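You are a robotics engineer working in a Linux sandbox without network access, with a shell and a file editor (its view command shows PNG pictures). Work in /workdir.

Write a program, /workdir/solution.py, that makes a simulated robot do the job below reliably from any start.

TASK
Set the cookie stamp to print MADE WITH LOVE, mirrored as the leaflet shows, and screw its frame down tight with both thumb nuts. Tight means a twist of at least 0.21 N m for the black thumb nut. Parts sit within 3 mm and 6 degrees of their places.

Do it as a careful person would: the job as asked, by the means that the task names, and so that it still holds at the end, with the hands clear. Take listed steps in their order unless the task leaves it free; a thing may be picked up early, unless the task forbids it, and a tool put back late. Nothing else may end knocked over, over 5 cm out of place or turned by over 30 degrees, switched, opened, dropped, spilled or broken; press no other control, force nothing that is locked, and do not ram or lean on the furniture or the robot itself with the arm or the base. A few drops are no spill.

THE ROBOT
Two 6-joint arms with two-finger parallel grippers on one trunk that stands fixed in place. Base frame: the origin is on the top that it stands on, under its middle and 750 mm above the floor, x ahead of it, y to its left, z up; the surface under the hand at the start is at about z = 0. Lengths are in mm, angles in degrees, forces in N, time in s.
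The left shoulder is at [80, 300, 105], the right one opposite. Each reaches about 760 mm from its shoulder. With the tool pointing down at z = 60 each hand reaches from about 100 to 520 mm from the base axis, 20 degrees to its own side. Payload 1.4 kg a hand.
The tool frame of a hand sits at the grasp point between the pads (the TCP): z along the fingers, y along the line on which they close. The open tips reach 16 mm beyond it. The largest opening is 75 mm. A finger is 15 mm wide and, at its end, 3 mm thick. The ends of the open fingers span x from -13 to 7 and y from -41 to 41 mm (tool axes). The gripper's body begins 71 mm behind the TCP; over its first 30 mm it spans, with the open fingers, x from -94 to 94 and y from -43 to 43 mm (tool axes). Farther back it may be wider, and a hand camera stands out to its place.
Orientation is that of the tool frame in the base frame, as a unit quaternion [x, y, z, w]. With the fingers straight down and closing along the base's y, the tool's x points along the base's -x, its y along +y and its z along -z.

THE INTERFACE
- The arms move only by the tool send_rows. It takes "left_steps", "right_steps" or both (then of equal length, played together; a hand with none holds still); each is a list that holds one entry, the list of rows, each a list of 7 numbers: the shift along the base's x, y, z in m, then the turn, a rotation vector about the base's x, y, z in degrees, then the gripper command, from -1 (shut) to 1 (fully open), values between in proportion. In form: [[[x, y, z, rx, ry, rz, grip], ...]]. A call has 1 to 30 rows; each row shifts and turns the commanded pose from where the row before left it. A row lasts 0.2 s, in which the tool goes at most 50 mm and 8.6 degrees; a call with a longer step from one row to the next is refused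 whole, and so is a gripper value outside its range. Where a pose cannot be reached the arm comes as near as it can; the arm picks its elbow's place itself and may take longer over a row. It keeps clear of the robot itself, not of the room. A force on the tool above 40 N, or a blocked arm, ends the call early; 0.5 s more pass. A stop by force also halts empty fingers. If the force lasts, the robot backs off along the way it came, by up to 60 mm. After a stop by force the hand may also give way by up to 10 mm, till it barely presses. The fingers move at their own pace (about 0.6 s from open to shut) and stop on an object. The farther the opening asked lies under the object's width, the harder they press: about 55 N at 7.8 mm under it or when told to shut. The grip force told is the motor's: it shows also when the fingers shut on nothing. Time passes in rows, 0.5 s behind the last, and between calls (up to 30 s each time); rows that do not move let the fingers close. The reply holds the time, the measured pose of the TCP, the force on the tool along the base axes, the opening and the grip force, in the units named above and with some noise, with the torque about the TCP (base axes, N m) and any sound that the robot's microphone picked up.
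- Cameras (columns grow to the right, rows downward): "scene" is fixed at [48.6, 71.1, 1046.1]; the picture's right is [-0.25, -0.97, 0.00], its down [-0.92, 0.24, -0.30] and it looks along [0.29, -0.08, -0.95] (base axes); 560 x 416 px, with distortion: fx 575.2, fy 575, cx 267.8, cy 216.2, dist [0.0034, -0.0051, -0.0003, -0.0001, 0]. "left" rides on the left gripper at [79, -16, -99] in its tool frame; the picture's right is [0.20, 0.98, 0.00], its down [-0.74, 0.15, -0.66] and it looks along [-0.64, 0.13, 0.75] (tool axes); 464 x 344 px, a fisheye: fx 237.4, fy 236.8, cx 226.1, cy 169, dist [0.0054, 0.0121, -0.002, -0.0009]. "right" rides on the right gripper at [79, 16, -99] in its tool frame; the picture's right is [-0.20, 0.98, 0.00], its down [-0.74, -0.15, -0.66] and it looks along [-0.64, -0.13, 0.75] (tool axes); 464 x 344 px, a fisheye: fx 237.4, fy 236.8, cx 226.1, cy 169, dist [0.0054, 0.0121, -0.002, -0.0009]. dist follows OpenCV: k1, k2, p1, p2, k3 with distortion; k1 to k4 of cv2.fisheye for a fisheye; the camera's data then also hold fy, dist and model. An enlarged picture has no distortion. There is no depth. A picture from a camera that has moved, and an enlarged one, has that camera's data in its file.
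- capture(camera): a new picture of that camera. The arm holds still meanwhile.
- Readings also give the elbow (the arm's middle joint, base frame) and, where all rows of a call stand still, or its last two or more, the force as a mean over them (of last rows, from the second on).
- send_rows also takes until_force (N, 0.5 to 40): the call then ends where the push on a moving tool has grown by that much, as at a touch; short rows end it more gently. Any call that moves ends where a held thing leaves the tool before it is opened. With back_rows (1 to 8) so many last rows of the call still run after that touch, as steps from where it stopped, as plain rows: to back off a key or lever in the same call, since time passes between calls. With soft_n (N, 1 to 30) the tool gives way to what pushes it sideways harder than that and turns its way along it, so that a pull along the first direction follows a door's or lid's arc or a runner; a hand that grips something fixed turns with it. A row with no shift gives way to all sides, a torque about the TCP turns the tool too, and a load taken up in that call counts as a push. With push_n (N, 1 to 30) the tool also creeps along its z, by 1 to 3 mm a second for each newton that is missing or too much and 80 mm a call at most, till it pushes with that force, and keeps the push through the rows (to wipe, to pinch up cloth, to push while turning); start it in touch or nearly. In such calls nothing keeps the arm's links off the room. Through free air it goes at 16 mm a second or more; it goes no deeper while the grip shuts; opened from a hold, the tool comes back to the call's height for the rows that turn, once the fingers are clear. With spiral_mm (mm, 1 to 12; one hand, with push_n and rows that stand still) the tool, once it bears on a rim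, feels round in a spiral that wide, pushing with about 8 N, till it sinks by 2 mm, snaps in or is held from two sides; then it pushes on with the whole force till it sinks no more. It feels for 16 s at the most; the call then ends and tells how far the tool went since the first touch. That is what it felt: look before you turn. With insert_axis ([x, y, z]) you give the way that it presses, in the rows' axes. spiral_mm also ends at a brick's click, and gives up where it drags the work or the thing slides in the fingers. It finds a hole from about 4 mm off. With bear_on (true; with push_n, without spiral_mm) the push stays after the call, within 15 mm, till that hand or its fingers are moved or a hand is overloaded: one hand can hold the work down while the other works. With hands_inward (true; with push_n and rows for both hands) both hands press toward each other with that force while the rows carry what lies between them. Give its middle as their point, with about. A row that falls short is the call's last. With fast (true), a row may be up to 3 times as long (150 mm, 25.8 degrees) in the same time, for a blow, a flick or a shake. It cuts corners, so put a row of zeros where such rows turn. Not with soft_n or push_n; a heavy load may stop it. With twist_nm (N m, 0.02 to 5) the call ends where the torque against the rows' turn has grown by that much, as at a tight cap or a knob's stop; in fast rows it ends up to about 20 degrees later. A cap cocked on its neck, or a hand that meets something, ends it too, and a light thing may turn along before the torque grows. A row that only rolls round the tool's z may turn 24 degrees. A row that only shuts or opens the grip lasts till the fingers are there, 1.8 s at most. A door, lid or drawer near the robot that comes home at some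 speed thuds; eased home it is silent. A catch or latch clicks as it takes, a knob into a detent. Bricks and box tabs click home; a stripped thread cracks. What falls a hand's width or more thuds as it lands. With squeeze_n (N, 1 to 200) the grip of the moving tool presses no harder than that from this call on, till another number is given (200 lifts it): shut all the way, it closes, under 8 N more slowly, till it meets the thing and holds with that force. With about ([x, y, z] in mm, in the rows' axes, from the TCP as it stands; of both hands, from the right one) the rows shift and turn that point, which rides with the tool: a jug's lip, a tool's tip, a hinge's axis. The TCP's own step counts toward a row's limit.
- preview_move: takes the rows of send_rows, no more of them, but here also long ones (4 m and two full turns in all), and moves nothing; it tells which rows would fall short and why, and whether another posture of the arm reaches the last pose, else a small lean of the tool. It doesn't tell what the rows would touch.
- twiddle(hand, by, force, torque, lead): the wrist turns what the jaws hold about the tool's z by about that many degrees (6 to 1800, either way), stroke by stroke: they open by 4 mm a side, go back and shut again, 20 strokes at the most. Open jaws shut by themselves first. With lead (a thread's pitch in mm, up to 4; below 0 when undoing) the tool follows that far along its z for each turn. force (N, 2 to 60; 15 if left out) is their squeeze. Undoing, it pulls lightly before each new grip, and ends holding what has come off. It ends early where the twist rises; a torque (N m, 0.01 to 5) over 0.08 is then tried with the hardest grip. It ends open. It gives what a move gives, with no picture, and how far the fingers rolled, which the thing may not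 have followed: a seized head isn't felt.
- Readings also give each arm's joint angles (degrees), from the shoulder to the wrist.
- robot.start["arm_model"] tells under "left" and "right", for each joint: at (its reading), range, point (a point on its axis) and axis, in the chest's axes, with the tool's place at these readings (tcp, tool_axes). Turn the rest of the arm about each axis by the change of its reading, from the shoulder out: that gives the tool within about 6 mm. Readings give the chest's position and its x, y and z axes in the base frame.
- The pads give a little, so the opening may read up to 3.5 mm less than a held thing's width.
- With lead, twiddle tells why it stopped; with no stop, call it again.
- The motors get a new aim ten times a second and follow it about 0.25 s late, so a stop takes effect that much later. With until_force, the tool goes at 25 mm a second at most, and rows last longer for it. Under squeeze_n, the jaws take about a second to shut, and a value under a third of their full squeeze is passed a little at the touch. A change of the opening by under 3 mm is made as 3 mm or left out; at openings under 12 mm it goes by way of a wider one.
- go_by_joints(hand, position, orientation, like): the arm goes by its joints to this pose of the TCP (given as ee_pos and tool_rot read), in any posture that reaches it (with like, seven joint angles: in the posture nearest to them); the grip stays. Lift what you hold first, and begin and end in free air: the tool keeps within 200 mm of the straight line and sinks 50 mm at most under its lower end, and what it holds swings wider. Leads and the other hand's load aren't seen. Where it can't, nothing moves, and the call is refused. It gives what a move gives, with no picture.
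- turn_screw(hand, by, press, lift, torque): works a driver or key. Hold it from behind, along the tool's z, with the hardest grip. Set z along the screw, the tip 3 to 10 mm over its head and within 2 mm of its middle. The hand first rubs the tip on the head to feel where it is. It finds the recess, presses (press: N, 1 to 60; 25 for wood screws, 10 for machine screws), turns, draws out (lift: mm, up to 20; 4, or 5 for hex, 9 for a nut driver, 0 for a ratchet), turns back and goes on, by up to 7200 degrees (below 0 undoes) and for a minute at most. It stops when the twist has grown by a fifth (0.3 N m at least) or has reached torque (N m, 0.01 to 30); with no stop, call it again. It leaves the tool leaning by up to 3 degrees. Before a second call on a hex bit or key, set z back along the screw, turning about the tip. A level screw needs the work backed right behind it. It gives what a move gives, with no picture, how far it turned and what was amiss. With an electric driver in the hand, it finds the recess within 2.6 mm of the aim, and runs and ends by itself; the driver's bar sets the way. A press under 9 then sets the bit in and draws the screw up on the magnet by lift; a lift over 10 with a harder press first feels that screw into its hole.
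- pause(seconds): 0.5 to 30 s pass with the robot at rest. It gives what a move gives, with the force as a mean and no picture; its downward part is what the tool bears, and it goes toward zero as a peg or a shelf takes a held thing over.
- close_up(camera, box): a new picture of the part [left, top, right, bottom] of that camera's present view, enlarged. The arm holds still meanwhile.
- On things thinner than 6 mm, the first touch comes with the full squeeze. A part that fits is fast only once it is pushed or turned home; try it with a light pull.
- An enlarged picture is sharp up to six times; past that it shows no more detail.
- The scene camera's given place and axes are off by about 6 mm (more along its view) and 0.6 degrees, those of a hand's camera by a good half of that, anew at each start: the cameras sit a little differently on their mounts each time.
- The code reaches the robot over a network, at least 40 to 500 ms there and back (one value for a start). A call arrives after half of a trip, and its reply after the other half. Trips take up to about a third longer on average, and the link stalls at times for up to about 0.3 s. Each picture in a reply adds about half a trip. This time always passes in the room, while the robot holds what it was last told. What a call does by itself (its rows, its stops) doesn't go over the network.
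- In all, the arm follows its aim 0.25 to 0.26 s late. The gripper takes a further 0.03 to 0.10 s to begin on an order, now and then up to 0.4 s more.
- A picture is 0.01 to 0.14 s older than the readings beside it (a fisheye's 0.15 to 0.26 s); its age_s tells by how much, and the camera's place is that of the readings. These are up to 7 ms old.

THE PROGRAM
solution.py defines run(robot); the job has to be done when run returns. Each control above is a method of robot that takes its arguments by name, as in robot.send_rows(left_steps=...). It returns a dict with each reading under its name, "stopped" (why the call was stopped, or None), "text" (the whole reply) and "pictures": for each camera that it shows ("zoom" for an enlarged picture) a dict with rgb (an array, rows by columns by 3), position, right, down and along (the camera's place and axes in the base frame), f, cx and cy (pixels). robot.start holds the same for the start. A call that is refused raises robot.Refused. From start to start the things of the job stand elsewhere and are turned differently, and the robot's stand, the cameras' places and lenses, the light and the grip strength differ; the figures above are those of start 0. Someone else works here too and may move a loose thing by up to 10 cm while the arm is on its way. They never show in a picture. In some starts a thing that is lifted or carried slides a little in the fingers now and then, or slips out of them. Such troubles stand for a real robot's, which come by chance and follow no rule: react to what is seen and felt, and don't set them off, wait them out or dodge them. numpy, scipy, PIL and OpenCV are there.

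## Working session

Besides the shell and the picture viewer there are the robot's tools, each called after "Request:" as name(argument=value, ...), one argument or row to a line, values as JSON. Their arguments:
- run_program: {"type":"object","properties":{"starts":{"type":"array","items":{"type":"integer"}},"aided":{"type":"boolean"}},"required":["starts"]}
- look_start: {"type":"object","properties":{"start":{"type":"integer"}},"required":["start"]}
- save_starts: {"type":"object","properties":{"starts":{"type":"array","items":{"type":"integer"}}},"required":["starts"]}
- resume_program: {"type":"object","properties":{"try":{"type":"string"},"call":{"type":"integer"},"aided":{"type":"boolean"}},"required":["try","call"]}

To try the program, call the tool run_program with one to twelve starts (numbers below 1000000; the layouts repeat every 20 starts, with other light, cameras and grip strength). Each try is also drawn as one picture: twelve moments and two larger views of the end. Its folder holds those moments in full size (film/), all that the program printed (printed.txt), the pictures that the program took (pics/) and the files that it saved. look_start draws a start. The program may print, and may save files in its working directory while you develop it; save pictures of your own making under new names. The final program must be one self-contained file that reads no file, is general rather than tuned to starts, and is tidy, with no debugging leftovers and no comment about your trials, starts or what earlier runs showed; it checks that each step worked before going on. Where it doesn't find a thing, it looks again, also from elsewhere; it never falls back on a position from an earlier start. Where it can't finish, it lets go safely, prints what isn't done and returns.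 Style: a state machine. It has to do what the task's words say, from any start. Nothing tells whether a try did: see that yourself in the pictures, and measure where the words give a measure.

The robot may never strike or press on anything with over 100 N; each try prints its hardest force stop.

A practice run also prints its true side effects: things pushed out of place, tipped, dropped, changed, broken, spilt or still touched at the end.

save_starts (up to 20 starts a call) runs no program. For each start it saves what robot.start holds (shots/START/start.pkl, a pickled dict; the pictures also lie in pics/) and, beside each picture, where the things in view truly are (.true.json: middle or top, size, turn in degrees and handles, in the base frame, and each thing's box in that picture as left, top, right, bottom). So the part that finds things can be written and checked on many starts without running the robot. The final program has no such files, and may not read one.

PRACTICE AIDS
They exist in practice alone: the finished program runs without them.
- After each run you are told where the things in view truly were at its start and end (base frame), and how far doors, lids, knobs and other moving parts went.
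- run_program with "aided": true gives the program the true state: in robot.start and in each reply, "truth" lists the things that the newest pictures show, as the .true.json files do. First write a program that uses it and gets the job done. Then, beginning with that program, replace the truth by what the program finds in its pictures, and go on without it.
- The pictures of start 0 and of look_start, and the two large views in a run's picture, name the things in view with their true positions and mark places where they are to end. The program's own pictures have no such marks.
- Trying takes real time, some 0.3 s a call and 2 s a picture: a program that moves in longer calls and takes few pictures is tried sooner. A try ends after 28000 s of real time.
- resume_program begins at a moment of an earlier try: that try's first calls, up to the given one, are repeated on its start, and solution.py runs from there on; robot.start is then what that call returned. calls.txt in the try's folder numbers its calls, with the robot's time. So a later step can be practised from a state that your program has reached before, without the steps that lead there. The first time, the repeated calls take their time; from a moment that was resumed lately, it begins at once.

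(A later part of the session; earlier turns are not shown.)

```bash
cd /workdir && cat src/30_vision.py src/40_kinematics.py src/45_room.py
```

```text
# ----------------------------------------------------------------------------------------------
# Pictures, and fitting shapes to their edges
# ----------------------------------------------------------------------------------------------


class View:
    """A picture with the pose of its camera and the things known to stand in the way."""

    def __init__(self, picture, camera, blockers=()):
        self.rgb = cv2.GaussianBlur(picture["rgb"].astype(np.float32), (0, 0), 0.7)
        self.camera = camera
        self.focal = np.array([picture["f"], picture.get("fy", picture["f"])], float)
        self.middle = np.array([picture["cx"], picture["cy"]], float)
        self.fisheye = np.array(picture["dist"][:4], float) if picture.get("model") == "fisheye" else None
        self.size = np.array(self.rgb.shape[1::-1])
        self.blockers = list(blockers)

    @property
    def eye(self):
        return self.camera[:3, 3]

    def project(self, points):
        local = (np.asarray(points, float) - self.eye) @ self.camera[:3, :3]
        if self.fisheye is None:
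            return local[..., :2] / np.maximum(local[..., 2:], 5.0) * self.focal + self.middle
        off_axis = norm(local[..., :2], axis=-1, keepdims=True) + 1e-9
        angle = np.minimum(np.arctan2(off_axis, local[..., 2:]), 1.5)
        angle = angle * np.polyval(np.r_[self.fisheye[::-1], 1], angle ** 2)
        return local[..., :2] / off_axis * angle * self.focal + self.middle

    def on_level(self, pixel, height):
        """Where the ray through a pixel meets the level plane at that height."""
        flat = (np.asarray(pixel, float) - self.middle) / self.focal
        if self.fisheye is not None:
            flat = cv2.fisheye.undistortPoints(flat.reshape(1, 1, 2), np.eye(3), self.fisheye).ravel()
        ray = self.camera[:3, :3] @ np.r_[flat, 1]
        return self.eye + ray * (height - self.eye[2]) / min(ray[2], -1e-3)

    def scale(self, point):
        """Pixels for each mm at that point."""
        steps = self.project(point + np.vstack([np.zeros(3), self.camera[:3, :2].T]))
        return norm(steps[1:] - steps[0], axis=1).mean()

    def contains(self, pixels, border=0):
        return np.all((pixels >= border) & (pixels <= self.size - 1 - border), axis=-1)

    def sample(self, image, pixels):
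        pixels = pixels.astype(np.float32)
        return cv2.remap(image, pixels[..., 0], pixels[..., 1], cv2.INTER_LINEAR, borderMode=cv2.BORDER_REPLICATE)

    def masked(self, hulls):
        other = copy.copy(self)
        other.blockers = self.blockers + hulls
        return other

    def blocked(self, grow=1.0):
        """Mask of the pixels that the blockers hide, widened by so many mm."""
        mask = np.zeros(self.rgb.shape[:2], np.uint8)
        for points in self.blockers:
            hull = cv2.convexHull(np.round(self.project(points)).astype(np.int32))
            cv2.fillConvexPoly(mask, hull, 1)
            width = 2 * grow * self.focal[0] / norm(points.mean(axis=0) - self.eye)
            cv2.polylines(mask, [hull], True, 1, int(max(1, round(width))))
        return mask > 0

    def from_above(self, image, centre, half, step):
        """The image laid onto the level plane through centre, and where it is known."""
        ticks = np.arange(-half, half + step / 2, step)
        x, y = np.meshgrid(ticks, ticks)
        pixels = self.project(centre + np.stack([x, y, 0 * x], axis=-1))
        clear = self.sample((~self.blocked(3.0) & (self.rgb.sum(axis=2) > 6)).astype(np.float32), pixels)
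        return self.sample(image, pixels), self.contains(pixels, 2) & (clear > 0.99)

    def tint(self, weights):
        return self.rgb @ np.array(weights, np.float32)

    def share(self, weights):
        """A tint as a share of the brightness."""
        return self.tint(weights) / (self.rgb.sum(axis=2) + 20)


@dataclass
class Fit:
    pose: np.ndarray
    support: float  # share of the visible outline that lies on edges of the picture
    count: int  # points of the outline that were visible


def paint(view, parts, place):
    """Label picture of convex parts, later ones over earlier ones, and each part's outline."""
    labels = np.zeros(view.rgb.shape[:2], np.uint8)
    outlines = []
    for points, label in parts:
        pixels = np.clip(view.project(apply(place, points)), -5000, 5000)
        order = cv2.convexHull(pixels.astype(np.float32), returnPoints=False).ravel()
        cv2.fillConvexPoly(labels, np.round(pixels[order] * 16).astype(np.int32), label, shift=4)
        outlines.append((points[order], label))
    return labels, outlines


def outline_points(view, parts, place, edges, hidden, spacing):
    """Points on the visible borders between labels, their outward normals and their kind."""
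    labels, outlines = paint(view, parts, place)
    labels[hidden] = BLOCKED
    first = np.vstack([corners for corners, _ in outlines])
    second = np.vstack([np.roll(corners, -1, axis=0) for corners, _ in outlines])
    owner = np.concatenate([[label] * len(corners) for corners, label in outlines])
    ends = np.r_[0, np.cumsum(norm(second - first, axis=1))]
    marks = np.arange(spacing / 2, ends[-1], spacing)
    side = np.searchsorted(ends, marks) - 1
    along = (second - first)[side] / np.diff(ends)[side, None]
    points = first[side] + along * (marks - ends[side])[:, None]
    pixels = view.project(apply(place, points))
    tangents = view.project(apply(place, points + 0.1 * along)) - pixels
    normals = tangents[:, ::-1] * [1, -1] / (norm(tangents, axis=1, keepdims=True) + 1e-9)

    def label_at(offset):
        u, v = np.clip(np.round(pixels + offset * normals), 0, view.size - 1).astype(int).T
        return labels[v, u].astype(int)

    inner, outer, beyond = label_at(-1.5), label_at(1.8), label_at(3.0)
    kind = np.full(len(points), -1)
    for index, (inside, outside) in enumerate(edges):
        kind[(owner[side] == inside) & (inner == inside) & (outer == outside) & (beyond == outside)] = index
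    keep = (kind >= 0) & view.contains(pixels, 4)
    return points[keep], normals[keep], kind[keep]


def find_edges(view, pixels, normals, kind, edges, reach):
    """Offset in pixels of the best edge along each normal, and how clear that edge is."""
    step = max(0.5, reach / 16)
    offsets = np.arange(-math.ceil(reach / step) - 3, math.ceil(reach / step) + 4) * step
    across = pixels[:, None] + offsets[None, :, None] * normals[:, None]
    sideways = (normals[:, ::-1] * [1, -1])[:, None]
    colours = sum(view.sample(view.rgb, across + k * sideways) for k in (-1.5, 0, 1.5)) / 3
    fall = (colours[:, :-2] - colours[:, 2:]) / (2 * step)
    slope = norm(fall, axis=2) / 1.5
    for index, tint in enumerate(edges.values()):
        if tint is not None:
            slope[kind == index] = np.maximum(fall[kind == index] @ np.array(tint, np.float32), 0)
    offsets = offsets[1:-1]
    peaks = (slope[:, 1:-1] >= slope[:, :-2]) & (slope[:, 1:-1] >= slope[:, 2:])
    merit = np.sqrt(slope[:, 1:-1]) * peaks * np.exp(-0.5 * (offsets[1:-1] / reach) ** 2)
    best = merit.argmax(axis=1) + 1
    rows = np.arange(len(best))
    near = np.abs(offsets - offsets[best, None]) <= max(2.0, 2 * step)
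    mass = np.maximum(slope - 0.6 * slope[rows, best, None], 0) * near + 1e-9
    clarity = np.clip((slope[rows, best] - 1.2) / 3.0, 0, 1) * (merit[rows, best - 1] > 0)
    return (mass @ offsets) / mass.sum(axis=1), clarity


def fit_shape(views, shape, guess, sigma, reaches, prior=None, axes=np.eye(3)):
    """Moves a shape till its outline lies on the edges of the pictures.

    sigma tells how far it may stray from the prior pose (three shifts and three turns in the given
    axes), reaches how many mm to search for edges in each round.
    """
    prior = guess if prior is None else prior
    place = guess.copy()
    hidden = [view.blocked() for view in views]
    into_axes = np.kron(np.eye(2), axes.T @ prior[:3, :3]) / np.asarray(sigma, float)[:, None]
    stiffness = into_axes.T @ into_axes
    support, count = 0.0, 0
    for reach in reaches:
        seen = []
        for view, mask in zip(views, hidden):
            parts = shape.parts(apply(inv(place), view.eye))
            points, normals, kind = outline_points(view, parts, place, shape.edges, mask, shape.spacing)
            if len(points) < 6:
                continue
            world = apply(place, points)
            pixels = view.project(world)
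            pixel_reach = max(2.0, reach * view.scale(np.median(world, axis=0)))
            offsets, clarity = find_edges(view, pixels, normals, kind, shape.edges, pixel_reach)
            jacobian = np.stack([np.sum((view.project(apply(place @ displacement(nudge), points)) - pixels)
                                        * normals, axis=1) / 0.05 for nudge in np.eye(6) * 0.05], axis=1)
            tolerance = max(0.9, 0.13 * view.scale(np.median(world, axis=0)))
            seen.append((jacobian, offsets, clarity, np.full(len(points), pixel_reach), np.full(len(points), tolerance)))
        if not seen:
            return Fit(place, 0.0, 0)
        jacobian, offsets, clarity, pixel_reach, tolerance = (np.concatenate(x) for x in zip(*seen))
        strayed = difference(prior, place)
        change = np.zeros(6)
        for narrow in (1.0, 0.6, 0.4, 0.25, 0.2):
            width = np.maximum(pixel_reach * narrow, tolerance)
            weight = clarity / (1 + ((offsets - jacobian @ change) / width) ** 2) ** 2
            weight *= min(1.0, 60 / len(offsets)) / (0.5 * width) ** 2
            change = np.linalg.solve(jacobian.T @ (jacobian * weight[:, None]) + stiffness,
                                     jacobian.T @ (offsets * weight) - stiffness @ strayed)
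        place = place @ displacement(change)
        on_edge = (np.abs(offsets - jacobian @ change) < 1.5 * tolerance) & (clarity > 0.3)
        support, count = float(on_edge.mean()), len(offsets)
    return Fit(place, support, count)


def best_fit(views, shape, guesses, sigma, reaches, good_enough=1.0, **options):
    """The best supported of the fits from several guesses."""
    best = Fit(np.eye(4), -1.0, 0)
    for guess in guesses:
        fit = fit_shape(views, shape, guess, sigma, reaches, **options)
        best = max(best, fit, key=lambda each: each.support * min(1.0, each.count / 30))
        if best.support >= good_enough:
            break
    return best


def search_flat(views, polygons, centre, half, count=3):
    """Likely level poses of a flat figure that looks the same when turned half round.

    The pictures are laid onto the level plane through centre, and the figure's sides are matched
    with the edges of the same direction there.
    """
    step = 2.0
    strength, known = 0, 0
    for view in views:
        plan, valid = view.from_above(np.log(view.rgb + 25), centre, half, step / 2)
        gx, gy = (cv2.Sobel(plan, cv2.CV_32F, *order, scale=1 / 8) for order in ((1, 0), (0, 1)))
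        doubled = ((gx + 1j * gy) ** 2).sum(axis=2)
        doubled = doubled / (np.abs(doubled) + 0.04 ** 2)
        valid = cv2.erode(valid.astype(np.uint8), np.ones((5, 5), np.uint8))
        strength, known = strength + doubled * valid, known + valid
    strength = strength / np.maximum(known, 1)
    channels = [cv2.GaussianBlur(part.astype(np.float32), (0, 0), 1.2)[::2, ::2].copy()
                for part in (strength.real, strength.imag)]
    sides = [(a, b) for polygon in polygons for a, b in zip(polygon, np.roll(polygon, -1, axis=0))]
    points = np.vstack([np.linspace(a, b, int(norm(b - a)) + 1) for a, b in sides])
    angles = np.concatenate([[bearing(b - a) + 90] * (int(norm(b - a)) + 1) for a, b in sides])
    radius = int(norm(points, axis=1).max() / step) + 1
    found = []
    for yaw in range(-180, 0, 2):
        u, v = np.round(points @ spin(yaw)[:2, :2].T / step).astype(int).T + radius
        score = 0
        for channel, wave in zip(channels, (np.cos, np.sin)):
            kernel = np.zeros((2 * radius + 1, 2 * radius + 1), np.float32)
            np.add.at(kernel, (v, u), wave(np.radians(2 * (angles + yaw))) / len(points))
            score = score + cv2.filter2D(channel, -1, kernel, borderType=cv2.BORDER_CONSTANT)
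        _, best, _, (u, v) = cv2.minMaxLoc(score)
        found.append((best, shift(*(centre + [u * step - half, v * step - half, 0])) @ spin(yaw)))
    chosen = []
    for _, place in sorted(found, key=lambda item: -item[0]):
        if all(apart(place, other) > 8 or abs(wrap(yaw_of(place) - yaw_of(other), 180)) > 8 for other in chosen):
            chosen.append(place)
    return chosen[:count]

# ----------------------------------------------------------------------------------------------
# Arm kinematics
# ----------------------------------------------------------------------------------------------


class Chain:
    """One arm as six angles: swing, shoulder, elbow, wrist pitch, wrist side lean and roll."""

    def __init__(self, start, side):
        model = start["arm_model"][side]
        chest = pose(np.array(start["chest axes"]).T, start["chest position"])
        used = [i for i, axis in enumerate(model["axis"]) if any(axis)]
        points = apply(chest, np.array(model["point"])[used])
        axes = np.array(model["axis"])[used] @ chest[:3, :3].T
        tool_axes = Rotation.from_matrix(np.array(model["tool_axes"]).T).as_matrix()
        self.start_tool = chest @ pose(tool_axes, model["tcp"])
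        centre = points[5] + axes[5] * ((points[4] - points[5]) @ axes[5])
        self.foot = points[0][:2]
        self.shoulder = (norm(points[1][:2] - self.foot), points[1][2])
        self.links = (norm(points[2] - points[1]), norm(points[3] - points[2]), norm(centre - points[3]))
        self.wrist = apply(inv(self.start_tool), centre)
        here = self.inverse(self.start_tool)
        ahead, left, up = heading(here[0]), heading(here[0] + 90), np.array([0, 0, 1])
        signs = np.sign(np.sum(axes * [up, left, left, left, ahead, -self.start_tool[:3, 2]], axis=1))
        travel = np.array(model["range"])[used] - np.array(model["at"])[used, None]
        self.low, self.high = np.sort(here[:, None] + signs[:, None] * travel, axis=1).T

    def forward(self, q):
        pitches = np.radians(np.cumsum(q[1:4]))
        out = self.shoulder[0] + np.cos(pitches) @ self.links
        height = self.shoulder[1] - np.sin(pitches) @ self.links
        hand = turn(0, sum(q[1:4]) - 90, 0) @ turn(q[4], 0, 0) @ spin(q[5]) @ DOWN
        return shift(*self.foot, 0) @ spin(q[0]) @ shift(out, 0, height) @ hand @ shift(*-self.wrist)

    def inverse(self, tool):
        """The angles that give this tool pose, or None if it lies too far away."""
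        centre = apply(tool, self.wrist)
        dx, dy = centre[:2] - self.foot
        swing = math.atan2(dy, dx)
        c, s = math.cos(swing), math.sin(swing)
        local = np.array([[c, s, 0], [-s, c, 0], [0, 0, 1]]) @ tool[:3, :3]
        pitch = math.atan2(-local[2, 2], local[0, 2])
        side = math.asin(max(-1.0, min(1.0, local[1, 2])))
        ahead = np.array([math.sin(pitch), 0, math.cos(pitch)])
        roll = math.atan2(-ahead @ local[:, 1], -ahead @ local[:, 0])
        upper, fore, hand = self.links
        out = math.hypot(dx, dy) - self.shoulder[0] - hand * math.cos(pitch)
        down = self.shoulder[1] - centre[2] - hand * math.sin(pitch)
        bend = (out * out + down * down - upper * upper - fore * fore) / (2 * upper * fore)
        if abs(bend) >= 1:
            return None
        elbow = math.acos(bend)
        shoulder = math.atan2(down, out) - math.atan2(fore * math.sin(elbow), upper + fore * bend)
        return np.degrees([swing, shoulder, elbow, pitch - shoulder - elbow, side, roll])

    def margin(self, q):
        """Degrees left to the nearest joint limit."""
        return min((q - self.low).min(), (self.high - q).min())


# ----------------------------------------------------------------------------------------------
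# Keeping clear of things
# ----------------------------------------------------------------------------------------------


class Obstacles:
    """The table and some boxes, each given as a pose and its corner points in that pose's axes."""

    def __init__(self, solids):
        middles = [place @ shift(*(points.min(axis=0) + points.max(axis=0)) / 2) for place, points in solids]
        self.places = np.array(middles).reshape(-1, 4, 4)
        self.halves = np.array([np.ptp(points, axis=0) / 2 for _, points in solids]).reshape(-1, 3)

    def clearance(self, points):
        """Least distance from the points to a box; below 0 where one is inside."""
        middle = points.mean(axis=0)
        near = (norm(self.places[:, :3, 3] - middle, axis=1) - norm(self.halves, axis=1)
                < norm(points - middle, axis=1).max() + 30)
        if not near.any():
            return 30.0
        places = self.places[near]
        beyond = np.abs((points[None] - places[:, None, :3, 3]) @ places[:, :3, :3]) - self.halves[near, None]
        return min(30.0, (norm(np.maximum(beyond, 0), axis=2) + np.minimum(beyond.max(axis=2), 0)).min())


def wires(corners, spacing):
    """Points along all the lines between the corners that lie on their hull."""
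    pairs = {tuple(sorted(pair)) for face in ConvexHull(corners, qhull_options="QJ").simplices
             for pair in zip(face, np.roll(face, 1))}
    points = np.vstack([np.linspace(corners[a], corners[b], int(norm(corners[a] - corners[b]) / spacing) + 2)
                        for a, b in pairs])
    return points[np.unique(np.round(points / spacing * 2), axis=0, return_index=True)[1]]


HAND_BODY = [prism(rectangle(54, 45, -40, 0), -101, -66), prism(rectangle(36, 36, -44, 0), -215, -101),
             prism(rectangle(15, 32, 86, 0), -122, -83)]


@cache
def hand_points(gap):
    """Points on the fingers, and points on the rest of the hand, in the tool's axes."""
    pieces = Fingers(gap).pieces
    fingers = [wires(piece, spacing) for piece, spacing in zip(pieces, (4, 4, 10, 10))]
    return np.vstack(fingers), np.vstack([wires(piece, 22) for piece in pieces[4:] + HAND_BODY])
```

```bash
cd /workdir && cat src/50_arm.py src/60_calibration.py src/65_finding.py
```

```text
# ----------------------------------------------------------------------------------------------
# Moving an arm and looking with its camera
# ----------------------------------------------------------------------------------------------


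class Mishap(Exception):
    """A step did not work out. The state that took it looks again and decides how to go on."""


def camera_pose(picture):
    axes = Rotation.from_matrix(np.array([picture["right"], picture["down"], picture["along"]], float).T)
    return pose(axes.as_matrix(), picture["position"])


class Arm:
    """Poses are true ones, as the calibration has them; angles are as the motors read them."""

    STICTION = np.array([0.38, 1.2, 0.9, 0.76, 0.72, 0.66])  # how far the aim can stray from a joint at rest
    DRAG = np.array([0.3, 1.05, 0.85, 0.72, 0.68, 0.63])  # how far a joint trails its aim after a slide
    SLIDE = 0.8
    BACKLASH = np.array([0.12, 0.0, 0.0, 0.0, 0.12, 0.12])
    OPEN = 75
    TRAVEL_HEIGHT = 68.0  # of the lowest point of hand and load

    def __init__(self, robot, side):
        self.robot, self.side = robot, side
        self.chain = Chain(robot.start, side)
        self.lens = robot.start["pictures"][side]
        self.read_mount = inv(self.chain.start_tool) @ camera_pose(self.lens)
        self.mount = self.read_mount.copy()
        self.offsets, self.tool_offset = np.zeros(6), np.eye(4)
        self.angles = self.chain.inverse(self.chain.start_tool)
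        self.lag, self.play = np.zeros(6), np.zeros(6)
        self.opening = self.gap = self.OPEN
        self.load = np.zeros((0, 3))
        self.reply = robot.start

    # Where the arm is and where it can go

    @property
    def tool(self):
        return self.tool_at(self.angles + self.play)

    def tool_at(self, angles):
        return self.chain.forward(angles + self.offsets) @ self.tool_offset

    def angles_for(self, tool, spare=0.0):
        """The angles for a pose, or None unless they keep so many degrees to spare."""
        angles = self.chain.inverse(tool @ inv(self.tool_offset))
        if angles is None or self.chain.margin(angles - self.offsets) < spare + 1.0:
            return None
        return angles - self.offsets

    def leaning_out(self, tool):
        """The angles for a pose, with the tool leaning outward as far as the wrist needs it."""
        axis = heading(bearing(tool[:2, 3] - self.chain.foot) - 90)
        for lean in np.arange(0, 60, 0.5):
            angles = self.angles_for(pose((turn(*axis * lean) @ tool)[:3, :3], tool[:3, 3]))
            if angles is not None:
                return angles
        raise Mishap(f"the {self.side} arm does not reach that far")

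    def outline(self):
        return np.vstack([*hand_points(round(self.gap)), self.load])

    # Calls to the robot

    def note(self, read_tool, aimed=0.0):
        """Takes in a reading, after the aim has moved by so much."""
        angles = self.chain.inverse(read_tool)
        moved, self.angles = angles - self.angles, angles
        self.lag = np.clip(self.lag + aimed - moved, -self.STICTION, self.STICTION)
        self.play = np.clip(self.play - moved, -self.BACKLASH, self.BACKLASH)

    def call(self, control, aimed=0.0, **arguments):
        self.reply = reply = getattr(self.robot, control)(**arguments)
        self.gap = reply[f"{self.side}_finger_gap"]
        self.note(pose(Rotation.from_quat(reply[f"{self.side}_tool_rot"]).as_matrix(), reply[f"{self.side}_ee_pos"]),
                  aimed)
        return reply

    def send(self, aims, **options):
        """Sends the rows that lead the motors' aim through these angles."""
        grip = float(np.clip(2 * self.opening / self.OPEN - 1, -1, 1))
        track = [self.angles + self.lag]
        for aim in aims:
            aim = np.clip(aim, self.chain.low + 0.2, self.chain.high - 0.2)
            step = difference(self.chain.forward(track[-1]), self.chain.forward(aim))
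            count = math.ceil(max(norm(step[:3]) / 46, norm(step[3:]) / 8.2, 1))
            track.extend(np.linspace(track[-1], aim, count + 1)[1:])
        rows, told = [], self.chain.forward(track[0])
        for wanted in map(self.chain.forward, track[1:]):
            # The robot keeps so many digits of a row; the next row makes up for the rest.
            step = np.round((wanted[:3, 3] - told[:3, 3]) / 1000, 4)
            roll = np.round(rotation_vector(wanted @ inv(told)), 2)
            told = pose((turn(*roll) @ told)[:3, :3], told[:3, 3] + 1000 * step)
            rows.append([*step.tolist(), *roll.tolist(), grip])
        for first in range(0, len(rows), 30):
            last = min(first + 30, len(rows))
            reply = self.call("send_rows", track[last] - track[first], **{f"{self.side}_steps": [rows[first:last]]},
                              **options)
            if reply["stopped"]:
                self.lag = np.zeros(6)
                raise Mishap(f"the {self.side} arm was stopped: {reply['stopped']}")

    def leading(self, path):
        """Aims that lead the joints through these angles, ahead of them by their friction."""
        aims, lag, turned_at = [], self.lag, self.angles
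        for angles in path:
            moving = np.abs(angles - turned_at) > 0.1
            lag = np.where(moving, np.sign(angles - turned_at) * self.DRAG, lag)
            turned_at = np.where(moving, angles, turned_at)
            if not aims:
                aims.append(self.angles + lag)
            aims.append(angles + lag)
        return aims

    def follow(self, path, rest=2, **options):
        aims = self.leading(path)
        self.send(aims + aims[-1:] * rest, **options)

    def grip(self, opening, squeeze=200):
        self.opening = opening
        self.send([self.angles + self.lag] * 3, squeeze_n=squeeze)

    # Short moves

    def steps(self, start, goal, step):
        """Angles from start to goal, so many mm of the tool's way apart."""
        way = difference(self.tool_at(start), self.tool_at(goal))
        return list(np.linspace(start, goal, math.ceil(max(norm(way[:3]) / step, norm(way[3:]) / 6, 1)) + 1)[1:])

    def above(self, angles, rise):
        return self.leaning_out(raised(self.tool_at(angles), rise))

    def swung(self, angles, point, height):
        """The angles with only the shoulder turned, till a point of the tool is at that height."""
        angles = angles.copy()
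        for _ in range(3):
            x, y, z = apply(self.tool_at(angles), point)
            angles[1] += math.degrees((z - height) / (norm([x, y] - self.chain.foot) - self.chain.shoulder[0]))
        return angles

    def lift(self, rise):
        self.follow(self.steps(self.angles, self.above(self.angles, rise), 7))

    def settle(self, goal, rise):
        """Comes down to these angles from so many mm above them.

        The joints stick and slip in small moves, but end alike after a longer slide. So those that
        the way down hardly turns first back off and come again. What is still missing afterward
        tells where the aim really lies, and the next try is the better for it.
        """
        top = self.above(goal, rise)
        sliding = np.abs(goal - top) > self.SLIDE
        outward = np.where(np.abs(goal - self.chain.high) < 45, 1, -1)
        sense = np.where(sliding, np.sign(goal - top), outward)
        goal, push = goal + sense * self.BACKLASH, sense * self.DRAG
        top = np.where(sliding, top, goal)
        ready = top + push * np.where(sliding, 0.6, 1)
        backed = np.where(sliding, ready, top - push - sense * self.SLIDE)
        self.send(self.leading(self.steps(self.angles, top, 10)) + [backed, backed, (backed + 3 * ready) / 4, ready, ready]
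                  + [angles + push for angles in self.steps(top, goal, 6)] + [goal + push, goal + push, goal])
        self.lag = np.zeros(6)

    # Long moves

    def way_up(self, angles, outline):
        """Angles that take the hand from these straight up to the travelling height."""
        way, tool = [angles], self.tool_at(angles)
        while apply(self.tool_at(way[-1]), outline)[:, 2].min() < self.TRAVEL_HEIGHT:
            way.append(self.leaning_out(shift(0, 0, 12 * len(way)) @ tool))
        return way

    def way_across(self, stations, outline):
        """Angles through the stations, with the shoulder lifted where the hand would sink."""
        way = []
        for a, b in zip(stations, stations[1:]):
            span = np.abs(b - a)
            count = math.ceil(max(span[:3].max() / (3.5 if len(self.load) else 5), span[3:].max() / 7.5, 1))
            for angles in np.linspace(a, b, count + 1)[1:]:
                for _ in range(3):
                    points = apply(self.tool_at(angles), outline)
                    lowest = points[points[:, 2].argmin()]
                    missing = max(0.0, self.TRAVEL_HEIGHT - lowest[2])
                    angles[1] -= math.degrees(missing / norm(lowest[:2] - self.chain.foot))
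                way.append(angles)
        return way

    def travel(self, goal, tall):
        """Goes up, across and down to these angles, keeping clear of the tall obstacles."""
        outline = self.outline()
        up, down = self.way_up(self.angles, outline), self.way_up(goal, outline)[::-1]
        drawn_in = [np.r_[angles[0], -85, 85, 80, 0, angles[5]] for angles in (up[-1], down[0])]
        ends = min(tall.clearance(apply(self.tool_at(angles), outline)) for angles in (up[-1], down[0]))
        for detour in ([], [np.mean(drawn_in, axis=0)], drawn_in):
            across = self.way_across([up[-1], *detour, down[0]], outline)
            if min(tall.clearance(apply(self.tool_at(angles), outline)) for angles in across) > min(15, ends - 2):
                break
        self.follow(up[1:] + across + down[1:], rest=3)

    # Pictures

    def view_of(self, picture):
        tool = self.tool
        blockers = [apply(tool, piece) for piece in Fingers(self.gap).pieces + [prism(rectangle(58, 62, -36, 0), -90, -58)]]
        return View(picture, tool @ self.mount, blockers)

    def look(self, points=None):
        """A picture of all that the camera sees, or an enlarged one of these points."""
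        if points is None:
            picture = self.robot.capture(camera=self.side)["pictures"][self.side]
        else:
            whole = View(self.lens, self.tool @ self.mount)
            pixels = np.clip(whole.project(points), 0, whole.size)
            half = np.maximum(np.ptp(pixels, axis=0) / 2, 36)
            middle = np.clip((pixels.min(axis=0) + pixels.max(axis=0)) / 2, half, whole.size - half)
            box = [int(x) for x in np.r_[middle - half, middle + half]]
            picture = self.robot.close_up(camera=self.side, box=box)["pictures"]["zoom"]
        return self.view_of(picture)

    def viewpoints(self, point, distances, tall, slant=15):
        """Angles at which the camera sees a point from such distances, by slant off the tool's z."""
        eye, outline = self.mount[:3, 3], self.outline()
        outward = bearing(point[:2] - self.chain.foot)
        for distance in distances:
            target = eye * [1, 0, 1] + turn(0, -slant, 0)[:3, 2] * distance
            for azimuth in range(-105, 106, 35):
                for lean in (0, 12, 24, 36, 48):
                    axes = turn(*heading(outward - 90) * lean) @ spin(outward + azimuth) @ DOWN
                    tool = shift(*point) @ axes @ shift(*-target)
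                    angles = self.angles_for(tool, 2)
                    if angles is not None:
                        points = apply(tool, outline)
                        if points[:, 2].min() > self.TRAVEL_HEIGHT - 10 and tall.clearance(points) > 25:
                            yield angles

# ----------------------------------------------------------------------------------------------
# Calibration: the fingertips tell where the camera sits, the block what the joints are off by
# ----------------------------------------------------------------------------------------------

FINGERTIPS = np.array([[7, y, z] for y in (-48, 48) for z in (-8, 26)])


def find_mount(arm, views):
    """Fits the fingers to pictures whose cameras are given in the tool's axes."""
    guesses = [shift(0, y, z) for y in (0, -5, 5) for z in (-3, -10, 4)]
    best = best_fit(views, Fingers(arm.gap), guesses, [10] * 3 + [0.01] * 3, (6, 4, 2, 1, 0.5, 0.5), prior=np.eye(4))
    if best.support > 0.7:
        arm.mount = inv(best.pose) @ arm.read_mount
    return best.support > 0.7


def solve_offsets(sightings, mounts, block):
    """Corrects the arms so that all their sightings agree on one level block, and returns its pose.

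    A sighting is an arm, its angles and the block's pose in the axes of its camera.
    """
    spread = np.r_[[2.5] * 6, [0.35] * 3, [1.5] * 3]
    tip = shift(7, 0, Fingers.TIP)

    def adopt(values):
        for (arm, mount), own in zip(mounts.items(), values[3:].reshape(-1, 12)):
            arm.offsets, arm.tool_offset = own[:6], shift(*own[9:])
            arm.mount = tip @ turn(*own[6:9]) @ inv(tip) @ mount
        return shift(*values[:2], Block.HEIGHT) @ spin(values[2])

    def misfit(values):
        place = adopt(values)
        errors = [difference(place, arm.tool_at(angles) @ arm.mount @ seen) / [0.5, 0.5, 0.5, 0.15, 0.15, 0.15]
                  for arm, angles, seen in sightings]
        return np.r_[np.ravel(errors), (values[3:].reshape(-1, 12) / spread).ravel()]

    start = np.r_[block[:2, 3], yaw_of(block), np.zeros(12 * len(mounts))]
    rough = least_squares(misfit, start, max_nfev=6).x
    return adopt(least_squares(misfit, rough, loss="soft_l1", f_scale=2.0, max_nfev=8).x)


def spread_out(choices, count):
    """So many of these angles, as unlike each other as can be, in the order of their roll."""
    weighted = np.array(choices) * [2, 1, 1, 1, 1.5, 0.6]
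    chosen = [int(np.argmin([abs(sum(angles[1:4]) - 90) + 0.1 * abs(angles[5]) for angles in choices]))]
    while len(chosen) < min(count, len(choices)):
        chosen.append(int(norm(weighted[:, None] - weighted[chosen], axis=2).min(axis=1).argmax()))
    return sorted((choices[i] for i in chosen), key=lambda angles: angles[5])


# ----------------------------------------------------------------------------------------------
# Finding things in pictures
# ----------------------------------------------------------------------------------------------

BLOCK, FRAME, NUT, LEAFLET = Block(), Frame(), Nut(), Leaflet()
TILES = {letter: Tile(letter) for letter in [None, *Tile.STROKES]}
COARSE, FINE = (5, 3.5, 2, 1.2, 0.7, 0.5), (2, 1.2, 0.7, 0.5)


@dataclass(eq=False)
class Thing:
    shape: object
    pose: np.ndarray

    @property
    def hulls(self):
        return [apply(self.pose, solid) for solid in self.shape.solids]

    @property
    def points(self):
        return np.vstack(self.hulls)

    @property
    def middle(self):
        return (self.points.min(axis=0) + self.points.max(axis=0)) / 2

    def surroundings(self, margin):
        return self.middle + prism(rectangle(1, 1), -1, 1) * (np.ptp(self.points, axis=0) / 2 + margin)


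def resting(shape, axes, point):
    """The pose with these axes in which a shape stands on that point."""
    thing = Thing(shape, pose(axes[:3, :3]))
    return pose(axes[:3, :3], np.asarray(point) - [*thing.middle[:2], thing.points[:, 2].min()])


def patches(view, mask, height, areas):
    """Points on a level under those patches of a mask that no known thing explains."""
    mask = cv2.morphologyEx((mask & ~view.blocked(4.0)).astype(np.uint8), cv2.MORPH_OPEN, np.ones((3, 3), np.uint8))
    _, _, stats, middles = cv2.connectedComponentsWithStats(mask)
    for size, middle in zip(stats[1:, cv2.CC_STAT_AREA], middles[1:]):
        point = view.on_level(middle, height)
        steep = view.eye[2] - height > 0.45 * norm(view.eye - point)
        if steep and 130 < point[0] < 600 and abs(point[1]) < 620 and areas[0] < size / view.scale(point) ** 2 < areas[1]:
            yield point


def pink_patches(view):
    mask = cv2.morphologyEx((view.share(PINK) > 0.2).astype(np.uint8), cv2.MORPH_CLOSE, np.ones((3, 3), np.uint8))
    return patches(view, mask > 0, 14, (70, 4000))


def black_patches(view):
    brightness = view.rgb.max(axis=2)
    return patches(view, brightness < 0.5 * np.median(brightness[~view.blocked()]), 16, (200, 2500))


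def find_flat(views, shape, figure, centre, half, depth=0.0):
    """Fits a level shape whose figure lies at the height of centre, so far above its origin."""
    guesses = [shift(0, 0, -depth) @ guess for guess in search_flat(views, figure, np.array(centre, float), half)]
    return best_fit(views, shape, guesses, [15, 15, 1, 0.3, 0.3, 5], (8, 5, 3, 2))


def find_leaflet(views):
    """The leaflet is the large sheet that is whiter than what lies around its outline."""
    axes = turn(0, Leaflet.LEAN, 0)
    places = np.array([[x, y, 0] for x in range(420, 620, 4) for y in range(-250, 201, 10)], float)

    def border(grow):
        half = Leaflet.HALF_WIDTH + grow
        return apply(axes, [[0, y, -grow] for y in range(-200, 201, 16)]
                     + [[0, y, z] for y in (-half, half) for z in range(15, 200, 20)])

    score = 0
    for view in views:
        whiteness, clear = np.log(view.rgb.min(axis=2) + 20), (~view.blocked(2.0)).astype(np.float32)
        inner, outer = (view.project(places[:, None] + border(grow)) for grow in (-6, 6))
        seen = view.contains(inner) * view.contains(outer) * view.sample(clear, inner) * view.sample(clear, outer)
        score = score + (seen * np.clip(view.sample(whiteness, inner) - view.sample(whiteness, outer), -0.2, 0.2)).sum(axis=1)
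    return fit_shape(views, LEAFLET, shift(*places[score.argmax()]) @ axes, [8, 10, 0.5, 0.3, 1, 2], (8, 5, 3))


def tile_guesses(view, point):
    """For each way to rest, the poses near a point in which a tile covers the most pink."""
    step, half, radius = 0.8, 44, 28
    pink, known = view.from_above(np.clip((view.share(PINK) - 0.08) / 0.25, 0, 1), point, half, step)
    votes = (2 * cv2.morphologyEx(pink, cv2.MORPH_CLOSE, np.ones((7, 7), np.uint8)) - 1) * known
    ray = (point - view.eye) / (point - view.eye)[2]
    for rest, period in ((0, 180), (1, 360), (3, 360), (5, 180)):
        found = []
        for yaw in range(0, period, 15):
            place = resting(TILES[None], spin(yaw) @ Tile.RESTS[rest], point - [0, 0, 12])
            stencil = np.zeros((2 * radius + 1, 2 * radius + 1), np.float32)
            for solid in (Tile.FOOT, Tile.HEAD):
                offsets = apply(place, solid) - point
                corners = np.round((offsets - ray * offsets[:, 2:])[:, :2] / step + radius).astype(np.int32)
                cv2.fillConvexPoly(stencil, cv2.convexHull(corners), 1)
            stencil = 1.5 * stencil - 0.5 * cv2.dilate(stencil, np.ones((5, 5), np.uint8))
            _, score, _, corner = cv2.minMaxLoc(cv2.matchTemplate(votes, stencil, cv2.TM_CCORR))
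            found.append((score, shift(*(np.array(corner) + radius) * step - half, 0) @ place))
        yield [place for _, place in sorted(found, key=lambda item: -item[0])[:period // 60]]


def read_letter(view, place):
    """The upright tile whose letter matches the picture, or None if none does so clearly."""
    zone = (paint(view, [(Tile.FACE, 1)], place)[0] > 0) & ~view.blocked()
    if zone.sum() < 150:
        return None
    shades = np.array([0, 0, 0, 0, 0, 0.45, 1], np.float32)
    matches = []
    for letter in Tile.STROKES:
        for yaw in range(0, TILES[letter].SYMMETRY, 180):
            tile = Thing(TILES[letter], place @ spin(yaw))
            labels = paint(view, tile.shape.parts(apply(inv(tile.pose), view.eye)), tile.pose)[0]
            drawn, seen = (image[zone & (labels > 0)] for image in (cv2.GaussianBlur(shades[labels], (0, 0), 1.2), view.rgb[..., 1]))
            matches.append((np.mean((drawn - drawn.mean()) * seen) / (drawn.std() * seen.std() + 1e-6), tile))
    (second, _), (first, tile) = sorted(matches, key=lambda item: item[0])[-2:]
    return tile if first > 0.8 and first - second > 0.04 else None


def find_upright_tile(view, point):
    fit = best_fit([view], TILES[None], next(tile_guesses(view, point)), [6, 6, 4, 1.5, 1.5, 12], COARSE, 0.9)
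    tile = read_letter(view, fit.pose) if fit.support > 0.6 else None
    if tile:
        tile.pose = fit_shape([view], tile.shape, tile.pose, [3, 3, 3, 1.5, 1.5, 5], FINE).pose
    return tile


def agreed_pose(views, shape, guesses, sigma):
    """The fit that holds up best in all the pictures, though their cameras be a little off."""
    best = Fit(np.eye(4), 0.0, 0)
    for guess in guesses:
        joint = fit_shape(views, shape, fit_shape(views[:1], shape, guess, sigma, COARSE).pose, sigma, COARSE[:4], guess)
        support = np.mean([fit_shape([view], shape, joint.pose, [2, 2, 1, 1, 1, 1], FINE).support for view in views])
        best = max(best, Fit(joint.pose, support, joint.count), key=lambda fit: fit.support)
    return best


def nut_guesses(point):
    """A nut lies flat, or leans on an edge."""
    flat = [spin(yaw) for yaw in (0, 20, 40)]
    leaning = [turn(*heading(azimuth) * 40) @ spin(azimuth) for azimuth in range(0, 360, 45)]
    return [shift(*point) @ axes @ shift(0, 0, 6) for axes in flat + leaning]
```

```bash
cd /workdir && cat src/70_cell.py src/75_planning.py src/80_survey.py
```

```text
# ----------------------------------------------------------------------------------------------
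# The workplace: both arms, and what is known of the things on the table
# ----------------------------------------------------------------------------------------------


class Workplace:
    TABLE = (np.eye(4), prism(rectangle(900, 900), -50, 0))
    NEAREST_LEAFLET = (shift(470, 0, 0) @ turn(0, Leaflet.LEAN, 0), prism(rectangle(40, 900, 40, 0), 0, Leaflet.LENGTH))

    def __init__(self, robot):
        self.left, self.right = self.arms = [Arm(robot, side) for side in ("left", "right")]
        self.arm = None  # the one at work; the other is parked
        self.things = []
        self.carried = self.held = self.grasp = None  # the thing in the hand, its pose there, and the grasp

    def every(self, kind):
        return [thing for thing in self.things if thing.shape is kind or type(thing.shape) is kind]

    def one(self, kind):
        return next(iter(self.every(kind)), None)

    @property
    def block(self):
        return self.one(BLOCK)

    def on_block(self, thing):
        x, y, z = apply(inv(self.block.pose), thing.middle)
        return thing not in (self.block, self.carried) and abs(x) < 110 and abs(y) < 62.5 and z > -5

    def take(self, thing, grasp, held):
        self.carried, self.grasp, self.held = thing, grasp, held
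        self.arm.load = apply(held, np.vstack(thing.shape.solids)) if thing else np.zeros((0, 3))

    def move_block(self, place):
        change = place @ inv(self.block.pose)
        for thing in [self.block, *filter(self.on_block, self.things)]:
            thing.pose = change @ thing.pose

    def obstacles(self, *apart_from):
        return Obstacles([self.TABLE] + [(thing.pose, solid) for thing in self.things if thing not in apart_from
                                         for solid in thing.shape.solids])

    @property
    def tall(self):
        leaflet = self.one(LEAFLET)
        return Obstacles([(leaflet.pose, Leaflet.solids[0]) if leaflet else self.NEAREST_LEAFLET])

    # Going places

    def park(self, arm):
        arm.travel(np.array([20 if arm is self.left else -20, -90, 80, 85, 0, 0.0]), self.tall)

    def use(self, arm):
        if arm is not self.arm:
            self.park(self.right if arm is self.left else self.left)
            self.arm = arm
        return arm

    def nearer_arm(self, point):
        if self.carried:
            return self.arm
        return min(self.arms, key=lambda arm: norm(point[:2] - arm.chain.foot) - 60 * (arm is self.arm))

    def visit(self, point, distances, slants=(15,), unlike=()):
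        """Brings a camera to see a point: from above, or from as far as can be from some views."""
        arm = self.use(self.nearer_arm(point))

        def merit(angles):
            eye = (arm.tool_at(angles) @ arm.mount)[:3, 3]
            sight = (eye - point) / norm(eye - point)
            novelty = min((norm(sight - (view.eye - point) / norm(view.eye - point)) for view in unlike), default=0)
            return sight[2] + novelty - norm(eye - point) / 600 - np.abs(angles - arm.angles).max() / 1500

        choices = [angles for slant in slants for angles in arm.viewpoints(point, distances, self.tall, slant)]
        if not choices:
            raise Mishap(f"no camera gets a view of {np.round(point)}")
        arm.travel(max(choices, key=merit), self.tall)

    # Looking

    def look(self, points=None):
        if self.carried:
            self.carried.pose = self.arm.tool @ self.held
        return self.arm.look(points)

    def unexplained(self, view):
        """The view with all known things masked that stand out of the table."""
        return view.masked([hull for thing in self.things if not isinstance(thing.shape, (Slab, Leaflet))
                            for hull in thing.hulls])

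    def screened(self, view, points, *apart_from):
        """The view with the known things masked that may stand between the camera and some points."""
        hulls = []
        for thing in self.things:
            local = apply(inv(thing.pose), np.vstack([points, view.eye]))
            for solid in thing.shape.solids if thing not in apart_from else ():
                beside = np.maximum(local.min(axis=0) - solid.max(axis=0), solid.min(axis=0) - local.max(axis=0))
                if beside.max() < -3.5:
                    hulls.append(apply(thing.pose, solid))
        return view.masked(hulls)

    def look_at(self, thing, margin):
        """An enlarged picture of a thing, and its shape as far as the block lets it show."""
        if thing is self.carried:
            thing.pose = self.arm.tool @ self.held
        sunk = isinstance(thing.shape, Tile) and self.on_block(thing)
        shape = Tile(thing.shape.letter, sunk=True) if sunk else thing.shape
        view = self.look(thing.surroundings(margin))
        return self.screened(view, Thing(shape, thing.pose).points, thing), shape

    def measure(self, thing, stray=4.0):
        """Fits a thing that lies about where it is thought to be. Tells whether it was seen there."""
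        view, shape = self.look_at(thing, 6 + 2 * stray)
        guesses = [shift(x, y, 0) @ thing.pose for x, y in [(0, 0), *circle(stray, corners=4)]]
        fit = best_fit([view], shape, guesses, [2 * stray, 2 * stray, 2.5, 2.5, 2.5, 8], COARSE, 0.75)
        if fit.support < 0.5 or fit.count < 25:
            return False
        thing.pose = fit.pose
        return True

    def measure_block(self):
        """Fits the block to a picture of it, which takes out what the arm is off by in this posture."""
        block = self.block
        view = self.look(apply(block.pose, prism(Block.OUTLINE, -10, 0)))
        view = self.screened(view, block.points, block)
        level = shift(*block.pose[:2, 3], Block.HEIGHT) @ spin(yaw_of(block.pose))
        fit = best_fit([view], BLOCK, [block.pose, level], [4, 4, 2, 0.5, 0.5, 2], COARSE, 0.8, prior=level)
        if fit.support < 0.6:
            raise Mishap("the block is not where it was")
        self.move_block(fit.pose)

    def measure_held(self):
        """Fits the thing in the hand; the pads keep it from turning or shifting across them."""
        thing, tool = self.carried, self.arm.tool
        view, shape = self.look_at(thing, 10)
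        slides = [np.eye(4), shift(0, 0, 4), shift(4, 0, 0), shift(-4, 0, 0), turn(0, 15, 0), turn(0, -15, 0)]
        fit = best_fit([view], shape, [tool @ slide @ self.held for slide in slides], [3, 1, 2, 1.5, 6, 1.5], COARSE[1:],
                       0.7, axes=tool[:3, :3])
        if fit.support < 0.45:
            raise Mishap(f"the {thing.shape.name} is not seen in the fingers")
        self.held, thing.pose = inv(tool) @ fit.pose, fit.pose


# ----------------------------------------------------------------------------------------------
# Choosing how to take a thing: straight to its place, or by way of a free spot on the table
# ----------------------------------------------------------------------------------------------

NEVER = math.inf
JAW_ROOM = 4.5  # mm on each side of a thing as the open fingers come down


def opening_for(grasp):
    return max(13, round(grasp.width + 2 * JAW_ROOM))


def release_lean(axes, held):
    """The turn by which a held thing still leans when it is let go so as to tip into these axes.

    The hand can't tilt far above the table. None where the thing would not tip the right way.
    """
    tool = axes @ inv(held)
    tilt = math.degrees(math.atan2(tool[2, 0], -tool[2, 2]))
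    lean = np.clip(tilt, -42, 36) - tilt
    return tool[:3, 1] * lean if abs(tool[2, 1]) < 0.25 and abs(lean) < 27 else None


class Planner:
    """Weighs the ways to bring a thing to one of some target poses. Costs are lower where it is easier."""

    def __init__(self, place, thing, targets):
        self.place, self.thing, self.targets = place, thing, targets
        self.start, self.obstacles = thing.pose, place.obstacles(thing)
        self.grasps = thing.shape.grasps
        self.insertion, self.onward, self.righting = map(cache, (self.insertion, self.onward, self.righting))

    def hand_cost(self, arm, tool, grasp, least_room=1.2):
        if tool[2, 2] > -0.7 or abs(tool[2, 1]) > 0.45:
            return NEVER
        angles = arm.angles_for(tool, least_room - 0.5)
        if angles is None:
            return NEVER
        fingers, body = hand_points(opening_for(grasp))
        room = min(self.obstacles.clearance(apply(tool, fingers)), self.obstacles.clearance(apply(tool, body)) - 8)
        if room > least_room:
            room = min(room, self.obstacles.clearance(apply(tool, hand_points(round(grasp.width))[0])))
        if room <= least_room:
            return NEVER
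        return (30 / room + 0.5 * max(0.0, 12 - arm.chain.margin(angles)) + 0.2 * lean_of(tool @ DOWN)
                + 30 * abs(tool[2, 1]))

    def insertion_at(self, arm, grasp, held):
        """Cost and target for setting the thing into its place when it is held like this."""
        choices = [(self.hand_cost(arm, target @ inv(held), grasp), target) for target in self.targets if grasp.exact]
        return min(choices, key=lambda choice: choice[0], default=(NEVER, None))

    def insertion(self, arm, grasp):
        return self.insertion_at(arm, grasp, inv(grasp.tool))[0]

    def direct(self, start):
        """Cost, arm and grasp for taking the thing from that pose straight to its place."""
        choices = [(self.insertion(arm, grasp) + self.hand_cost(arm, start @ grasp.tool, grasp), arm, grasp)
                   for arm in self.place.arms for grasp in self.grasps if self.insertion(arm, grasp) < NEVER]
        return min(choices, key=lambda choice: choice[0], default=(NEVER, None, None))

    @cached_property
    def spots(self):
        """Some free spots on the table that both arms reach."""
        radius = np.ptp(np.vstack(self.thing.shape.solids), axis=0).max() / 2
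        ring = np.vstack([prism(circle(share * radius + 18 * share), 3) for share in (0.3, 1)])
        others = Obstacles([(thing.pose, solid) for thing in self.place.things if thing is not self.thing
                            for solid in thing.shape.solids])
        grid = sorted((np.array([x, y, 0.0]) for x in range(165, 330, 25) for y in range(-260, 261, 40)),
                      key=lambda spot: norm(spot[:2] - (200, 0)))
        return list(itertools.islice((spot for spot in grid if others.clearance(spot + ring) > 8), 4))

    def lying(self, rest, spot, yaw):
        return resting(self.thing.shape, spin(yaw) @ self.thing.shape.RESTS[rest], self.spots[spot])

    def righting(self, rest):
        """The grasps with which the thing can be turned from this way of lying toward upright."""
        rests = self.thing.shape.RESTS
        return [grasp for grasp in self.grasps for axes in rests
                if axes[2, 2] > rests[rest][2, 2] + 0.5 and release_lean(axes, inv(grasp.tool)) is not None]

    def onward(self, rest, spot, yaw):
        """What it will cost to go on once the thing is put down like this."""
        start = self.lying(rest, spot, yaw)
        if rest == 0:
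            return min(self.direct(start)[0], 200) if self.targets else 0
        picks = [self.hand_cost(arm, start @ grasp.tool, grasp) for arm in self.place.arms for grasp in self.righting(rest)]
        return 300 * round(1 - start[2, 2]) + min([200, *picks])

    def put_down(self, arm, grasp, held):
        """Cost, tool pose and the thing's pose afterward, for the best way to put it on a free spot."""
        best = (NEVER, None, None)
        for rest, axes in enumerate(self.thing.shape.RESTS):
            lean = release_lean(axes, held)
            if lean is None or best[0] < 300:
                continue
            for spot, yaw in itertools.product(range(len(self.spots)), range(0, 360, 30)):
                tool = resting(self.thing.shape, spin(yaw) @ turn(*lean) @ axes, self.spots[spot]) @ inv(held)
                cost = self.hand_cost(arm, tool, grasp) + norm(lean) + spot
                if cost < best[0] and cost + self.onward(rest, spot, yaw) < best[0]:
                    best = (cost + self.onward(rest, spot, yaw), tool, self.lying(rest, spot, yaw))
        return best

    def pick(self):
        """Cost, arm and grasp to begin with."""
        best = self.direct(self.start)
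        if best[0] > 45:
            picks = sorted(((self.hand_cost(arm, self.start @ grasp.tool, grasp), arm, grasp)
                            for arm in self.place.arms for grasp in self.grasps), key=lambda choice: choice[0])
            for cost, arm, grasp in picks:
                if cost + 40 < best[0]:
                    total = cost + 20 + self.put_down(arm, grasp, inv(grasp.tool))[0]
                    best = min(best, (total, arm, grasp), key=lambda choice: choice[0])
        return best


# ----------------------------------------------------------------------------------------------
# Surveying the table
# ----------------------------------------------------------------------------------------------

TILE_SIDE = [(300, 110), (430, 60), (430, 320), (290, 340)]
FRAME_SIDE = [(290, -110), (430, -150), (430, -380), (280, -390)]


def overviews(place, spots, round_number=0):
    """Wide pictures of these spots; each round looks from somewhat else."""
    views = []
    for x, y in spots:
        point = np.array([x, y, 0.0]) + heading(110 * round_number) * 45 * (round_number > 0)
        place.visit(point, (270, 310), slants=(24,))
        views.append(place.look())
    return views


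def sight_block(view, like):
    """The block's pose in one picture, turned nearest to the given one; None unless it is clear."""
    along = [like @ shift(x, 0, 0) for x in (0, -21.5, 21.5)]
    fit = best_fit([view], BLOCK, along, [20, 20, 20, 5, 5, 5], (8, 5, 3, 1.5, 0.8, 0.5), 0.88)
    if fit.support < 0.88:
        guesses = [fit.pose @ shift(x, 0, 0) for x in (0, -21.5, 21.5)] + search_flat([view], Block.FIGURE, like[:3, 3], 260)
        fit = best_fit([view], BLOCK, guesses, [20, 20, 20, 5, 5, 5], (8, 5, 3, 1.5, 0.8, 0.5), 0.88)
    return nearest_turn(fit.pose, like, 180) if fit.support > 0.8 and fit.count > 150 else None


def find_block(place, like):
    for round_number, spot in itertools.product(range(3), [like[:2, 3], (330, 60), (330, -180)]):
        view, = overviews(place, [spot], round_number)
        found = sight_block(view.masked(place.carried.hulls if place.carried else []), like)
        if found is not None:
            return shift(*found[:2, 3], Block.HEIGHT) @ spin(yaw_of(found))
    raise Mishap("the block is not found")


def calibrate(place):
    """Looks at the block from many postures of each arm, and at the fingertips on the way."""
    block = find_block(place, shift(330, -60, Block.HEIGHT) @ spin(-90))
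    sightings, mounts = [], {}
    for arm in sorted(place.arms, key=lambda arm: arm is not place.arm):
        place.use(arm)
        tips, own = [], []
        for angles in spread_out(list(arm.viewpoints(block[:3, 3], (170, 210, 260), place.tall)), 9):
            arm.travel(angles, place.tall)
            if arm not in mounts:
                tips.append(arm.look(apply(arm.tool, FINGERTIPS)))
                tips[-1].camera, tips[-1].blockers = arm.read_mount, []
                if len(tips) > 1 and find_mount(arm, tips):
                    mounts[arm] = arm.mount.copy()
            view = arm.look(apply(block, prism(rectangle(130, 85), 0)))
            seen = sight_block(view, block)
            if seen is not None:
                own.append((arm, arm.angles + arm.play, inv(view.camera) @ seen))
        if arm not in mounts or len(own) < 5:
            raise Mishap(f"the {arm.side} arm could not be calibrated")
        sightings += own
        block = solve_offsets(sightings, mounts, block)
    place.things = [Thing(BLOCK, nearest_turn(block, spin(-90), 180))]


def note_flat(place, fit, shape):
    """Takes a found tray, board, leaflet or frame into what is known."""
    if fit.support > 0.3 and not place.one(shape):
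        place.things.append(Thing(shape, fit.pose))


def open_spots(place, views, find_patches, tried):
    """Points of patches that are neither a known thing, nor print on the leaflet, nor looked at before."""
    leaflet = place.one(LEAFLET)
    for view in views:
        for point in find_patches(place.unexplained(view)):
            through, across, _ = apply(inv(leaflet.pose), point) if leaflet else (-1, 0, 0)
            if (through < 0 or abs(across) > Leaflet.HALF_WIDTH + 5) and all(norm(point - other) > 9 for other in tried):
                yield point


def close_view(place, point, unlike=()):
    place.visit(point, (170, 200, 240), slants=(15, 30) if unlike else (15,), unlike=unlike)
    return place.look(point + prism(rectangle(26, 26), -14, 14))


def examine_tile(place, point):
    views = []
    for _ in range(3):
        views.append(place.unexplained(close_view(place, point, views)))
        tile = find_upright_tile(views[-1], point)
        if tile:
            return tile
    guesses = [guess for group in tile_guesses(views[0], point) for guess in group]
    fit = agreed_pose(views, TILES[None], guesses, [6, 6, 4, 6, 6, 12])
    if fit.support < 0.55:
        return None
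    readings = [read_letter(view, fit.pose) for view in views if lean_of(fit.pose) < 45]
    return next(filter(None, readings), Thing(TILES[None], fit.pose))


def examine_nut(place, point):
    views = []
    for _ in range(2):
        views.append(place.unexplained(close_view(place, point, views)))
    fit = agreed_pose(views, NUT, nut_guesses(point), [10, 10, 6, 10, 10, 20])
    return Thing(NUT, fit.pose) if fit.support > 0.45 else None


def examine_all(place, views, find_patches, examine, enough=lambda: False):
    """Has a close look at each patch in turn, the nearest first, till all are explained."""
    tried = []
    while not enough() and len(tried) < 40:
        points = list(open_spots(place, views, find_patches, tried))
        if not points:
            return
        tried.append(min(points, key=lambda point: norm(point - place.arm.tool[:3, 3])))
        thing = examine(place, tried[-1])
        if thing and all(norm(thing.middle - other.middle) > 12 for other in place.every(type(thing.shape))):
            place.things.append(thing)


def survey_tiles(place, round_number):
    views = overviews(place, TILE_SIDE + FRAME_SIDE[:2] * (round_number > 0), round_number)
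    masked = [place.unexplained(view) for view in views]
    note_flat(place, find_flat(masked, TRAY, [TRAY.outline], (360, 240, TRAY.height), 330, TRAY.height), TRAY)
    tray = [hull for thing in place.every(TRAY) for hull in thing.hulls]
    note_flat(place, find_leaflet([view.masked(tray) for view in masked]), LEAFLET)
    examine_all(place, views, pink_patches, examine_tile)


def survey_fittings(place, round_number):
    """Looks for the board, the frame and the thumb nuts."""
    views = overviews(place, FRAME_SIDE + TILE_SIDE[:1] * (round_number > 0), round_number)
    masked = [place.unexplained(view) for view in views]
    note_flat(place, find_flat(masked, BOARD, [BOARD.outline], (370, -330, BOARD.height), 300, BOARD.height), BOARD)
    for guess in search_flat(masked, Frame.FIGURE, np.array([370, -260, 12.0]), 330) if not place.one(FRAME) else ():
        place.visit(guess[:3, 3], (200, 240, 280))
        view = place.unexplained(place.look(Thing(FRAME, guess).surroundings(10)))
        guesses = [guess, *search_flat([view], Frame.FIGURE, guess[:3, 3], 110)]
        fit = best_fit([view], FRAME, guesses, [15, 15, 10, 5, 5, 5], (6, 4, 2, 1, 0.6), 0.85)
        if fit.support > 0.68:
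            note_flat(place, fit, FRAME)
            break
    examine_all(place, views, black_patches, examine_nut, lambda: len(place.every(NUT)) == 2)
```

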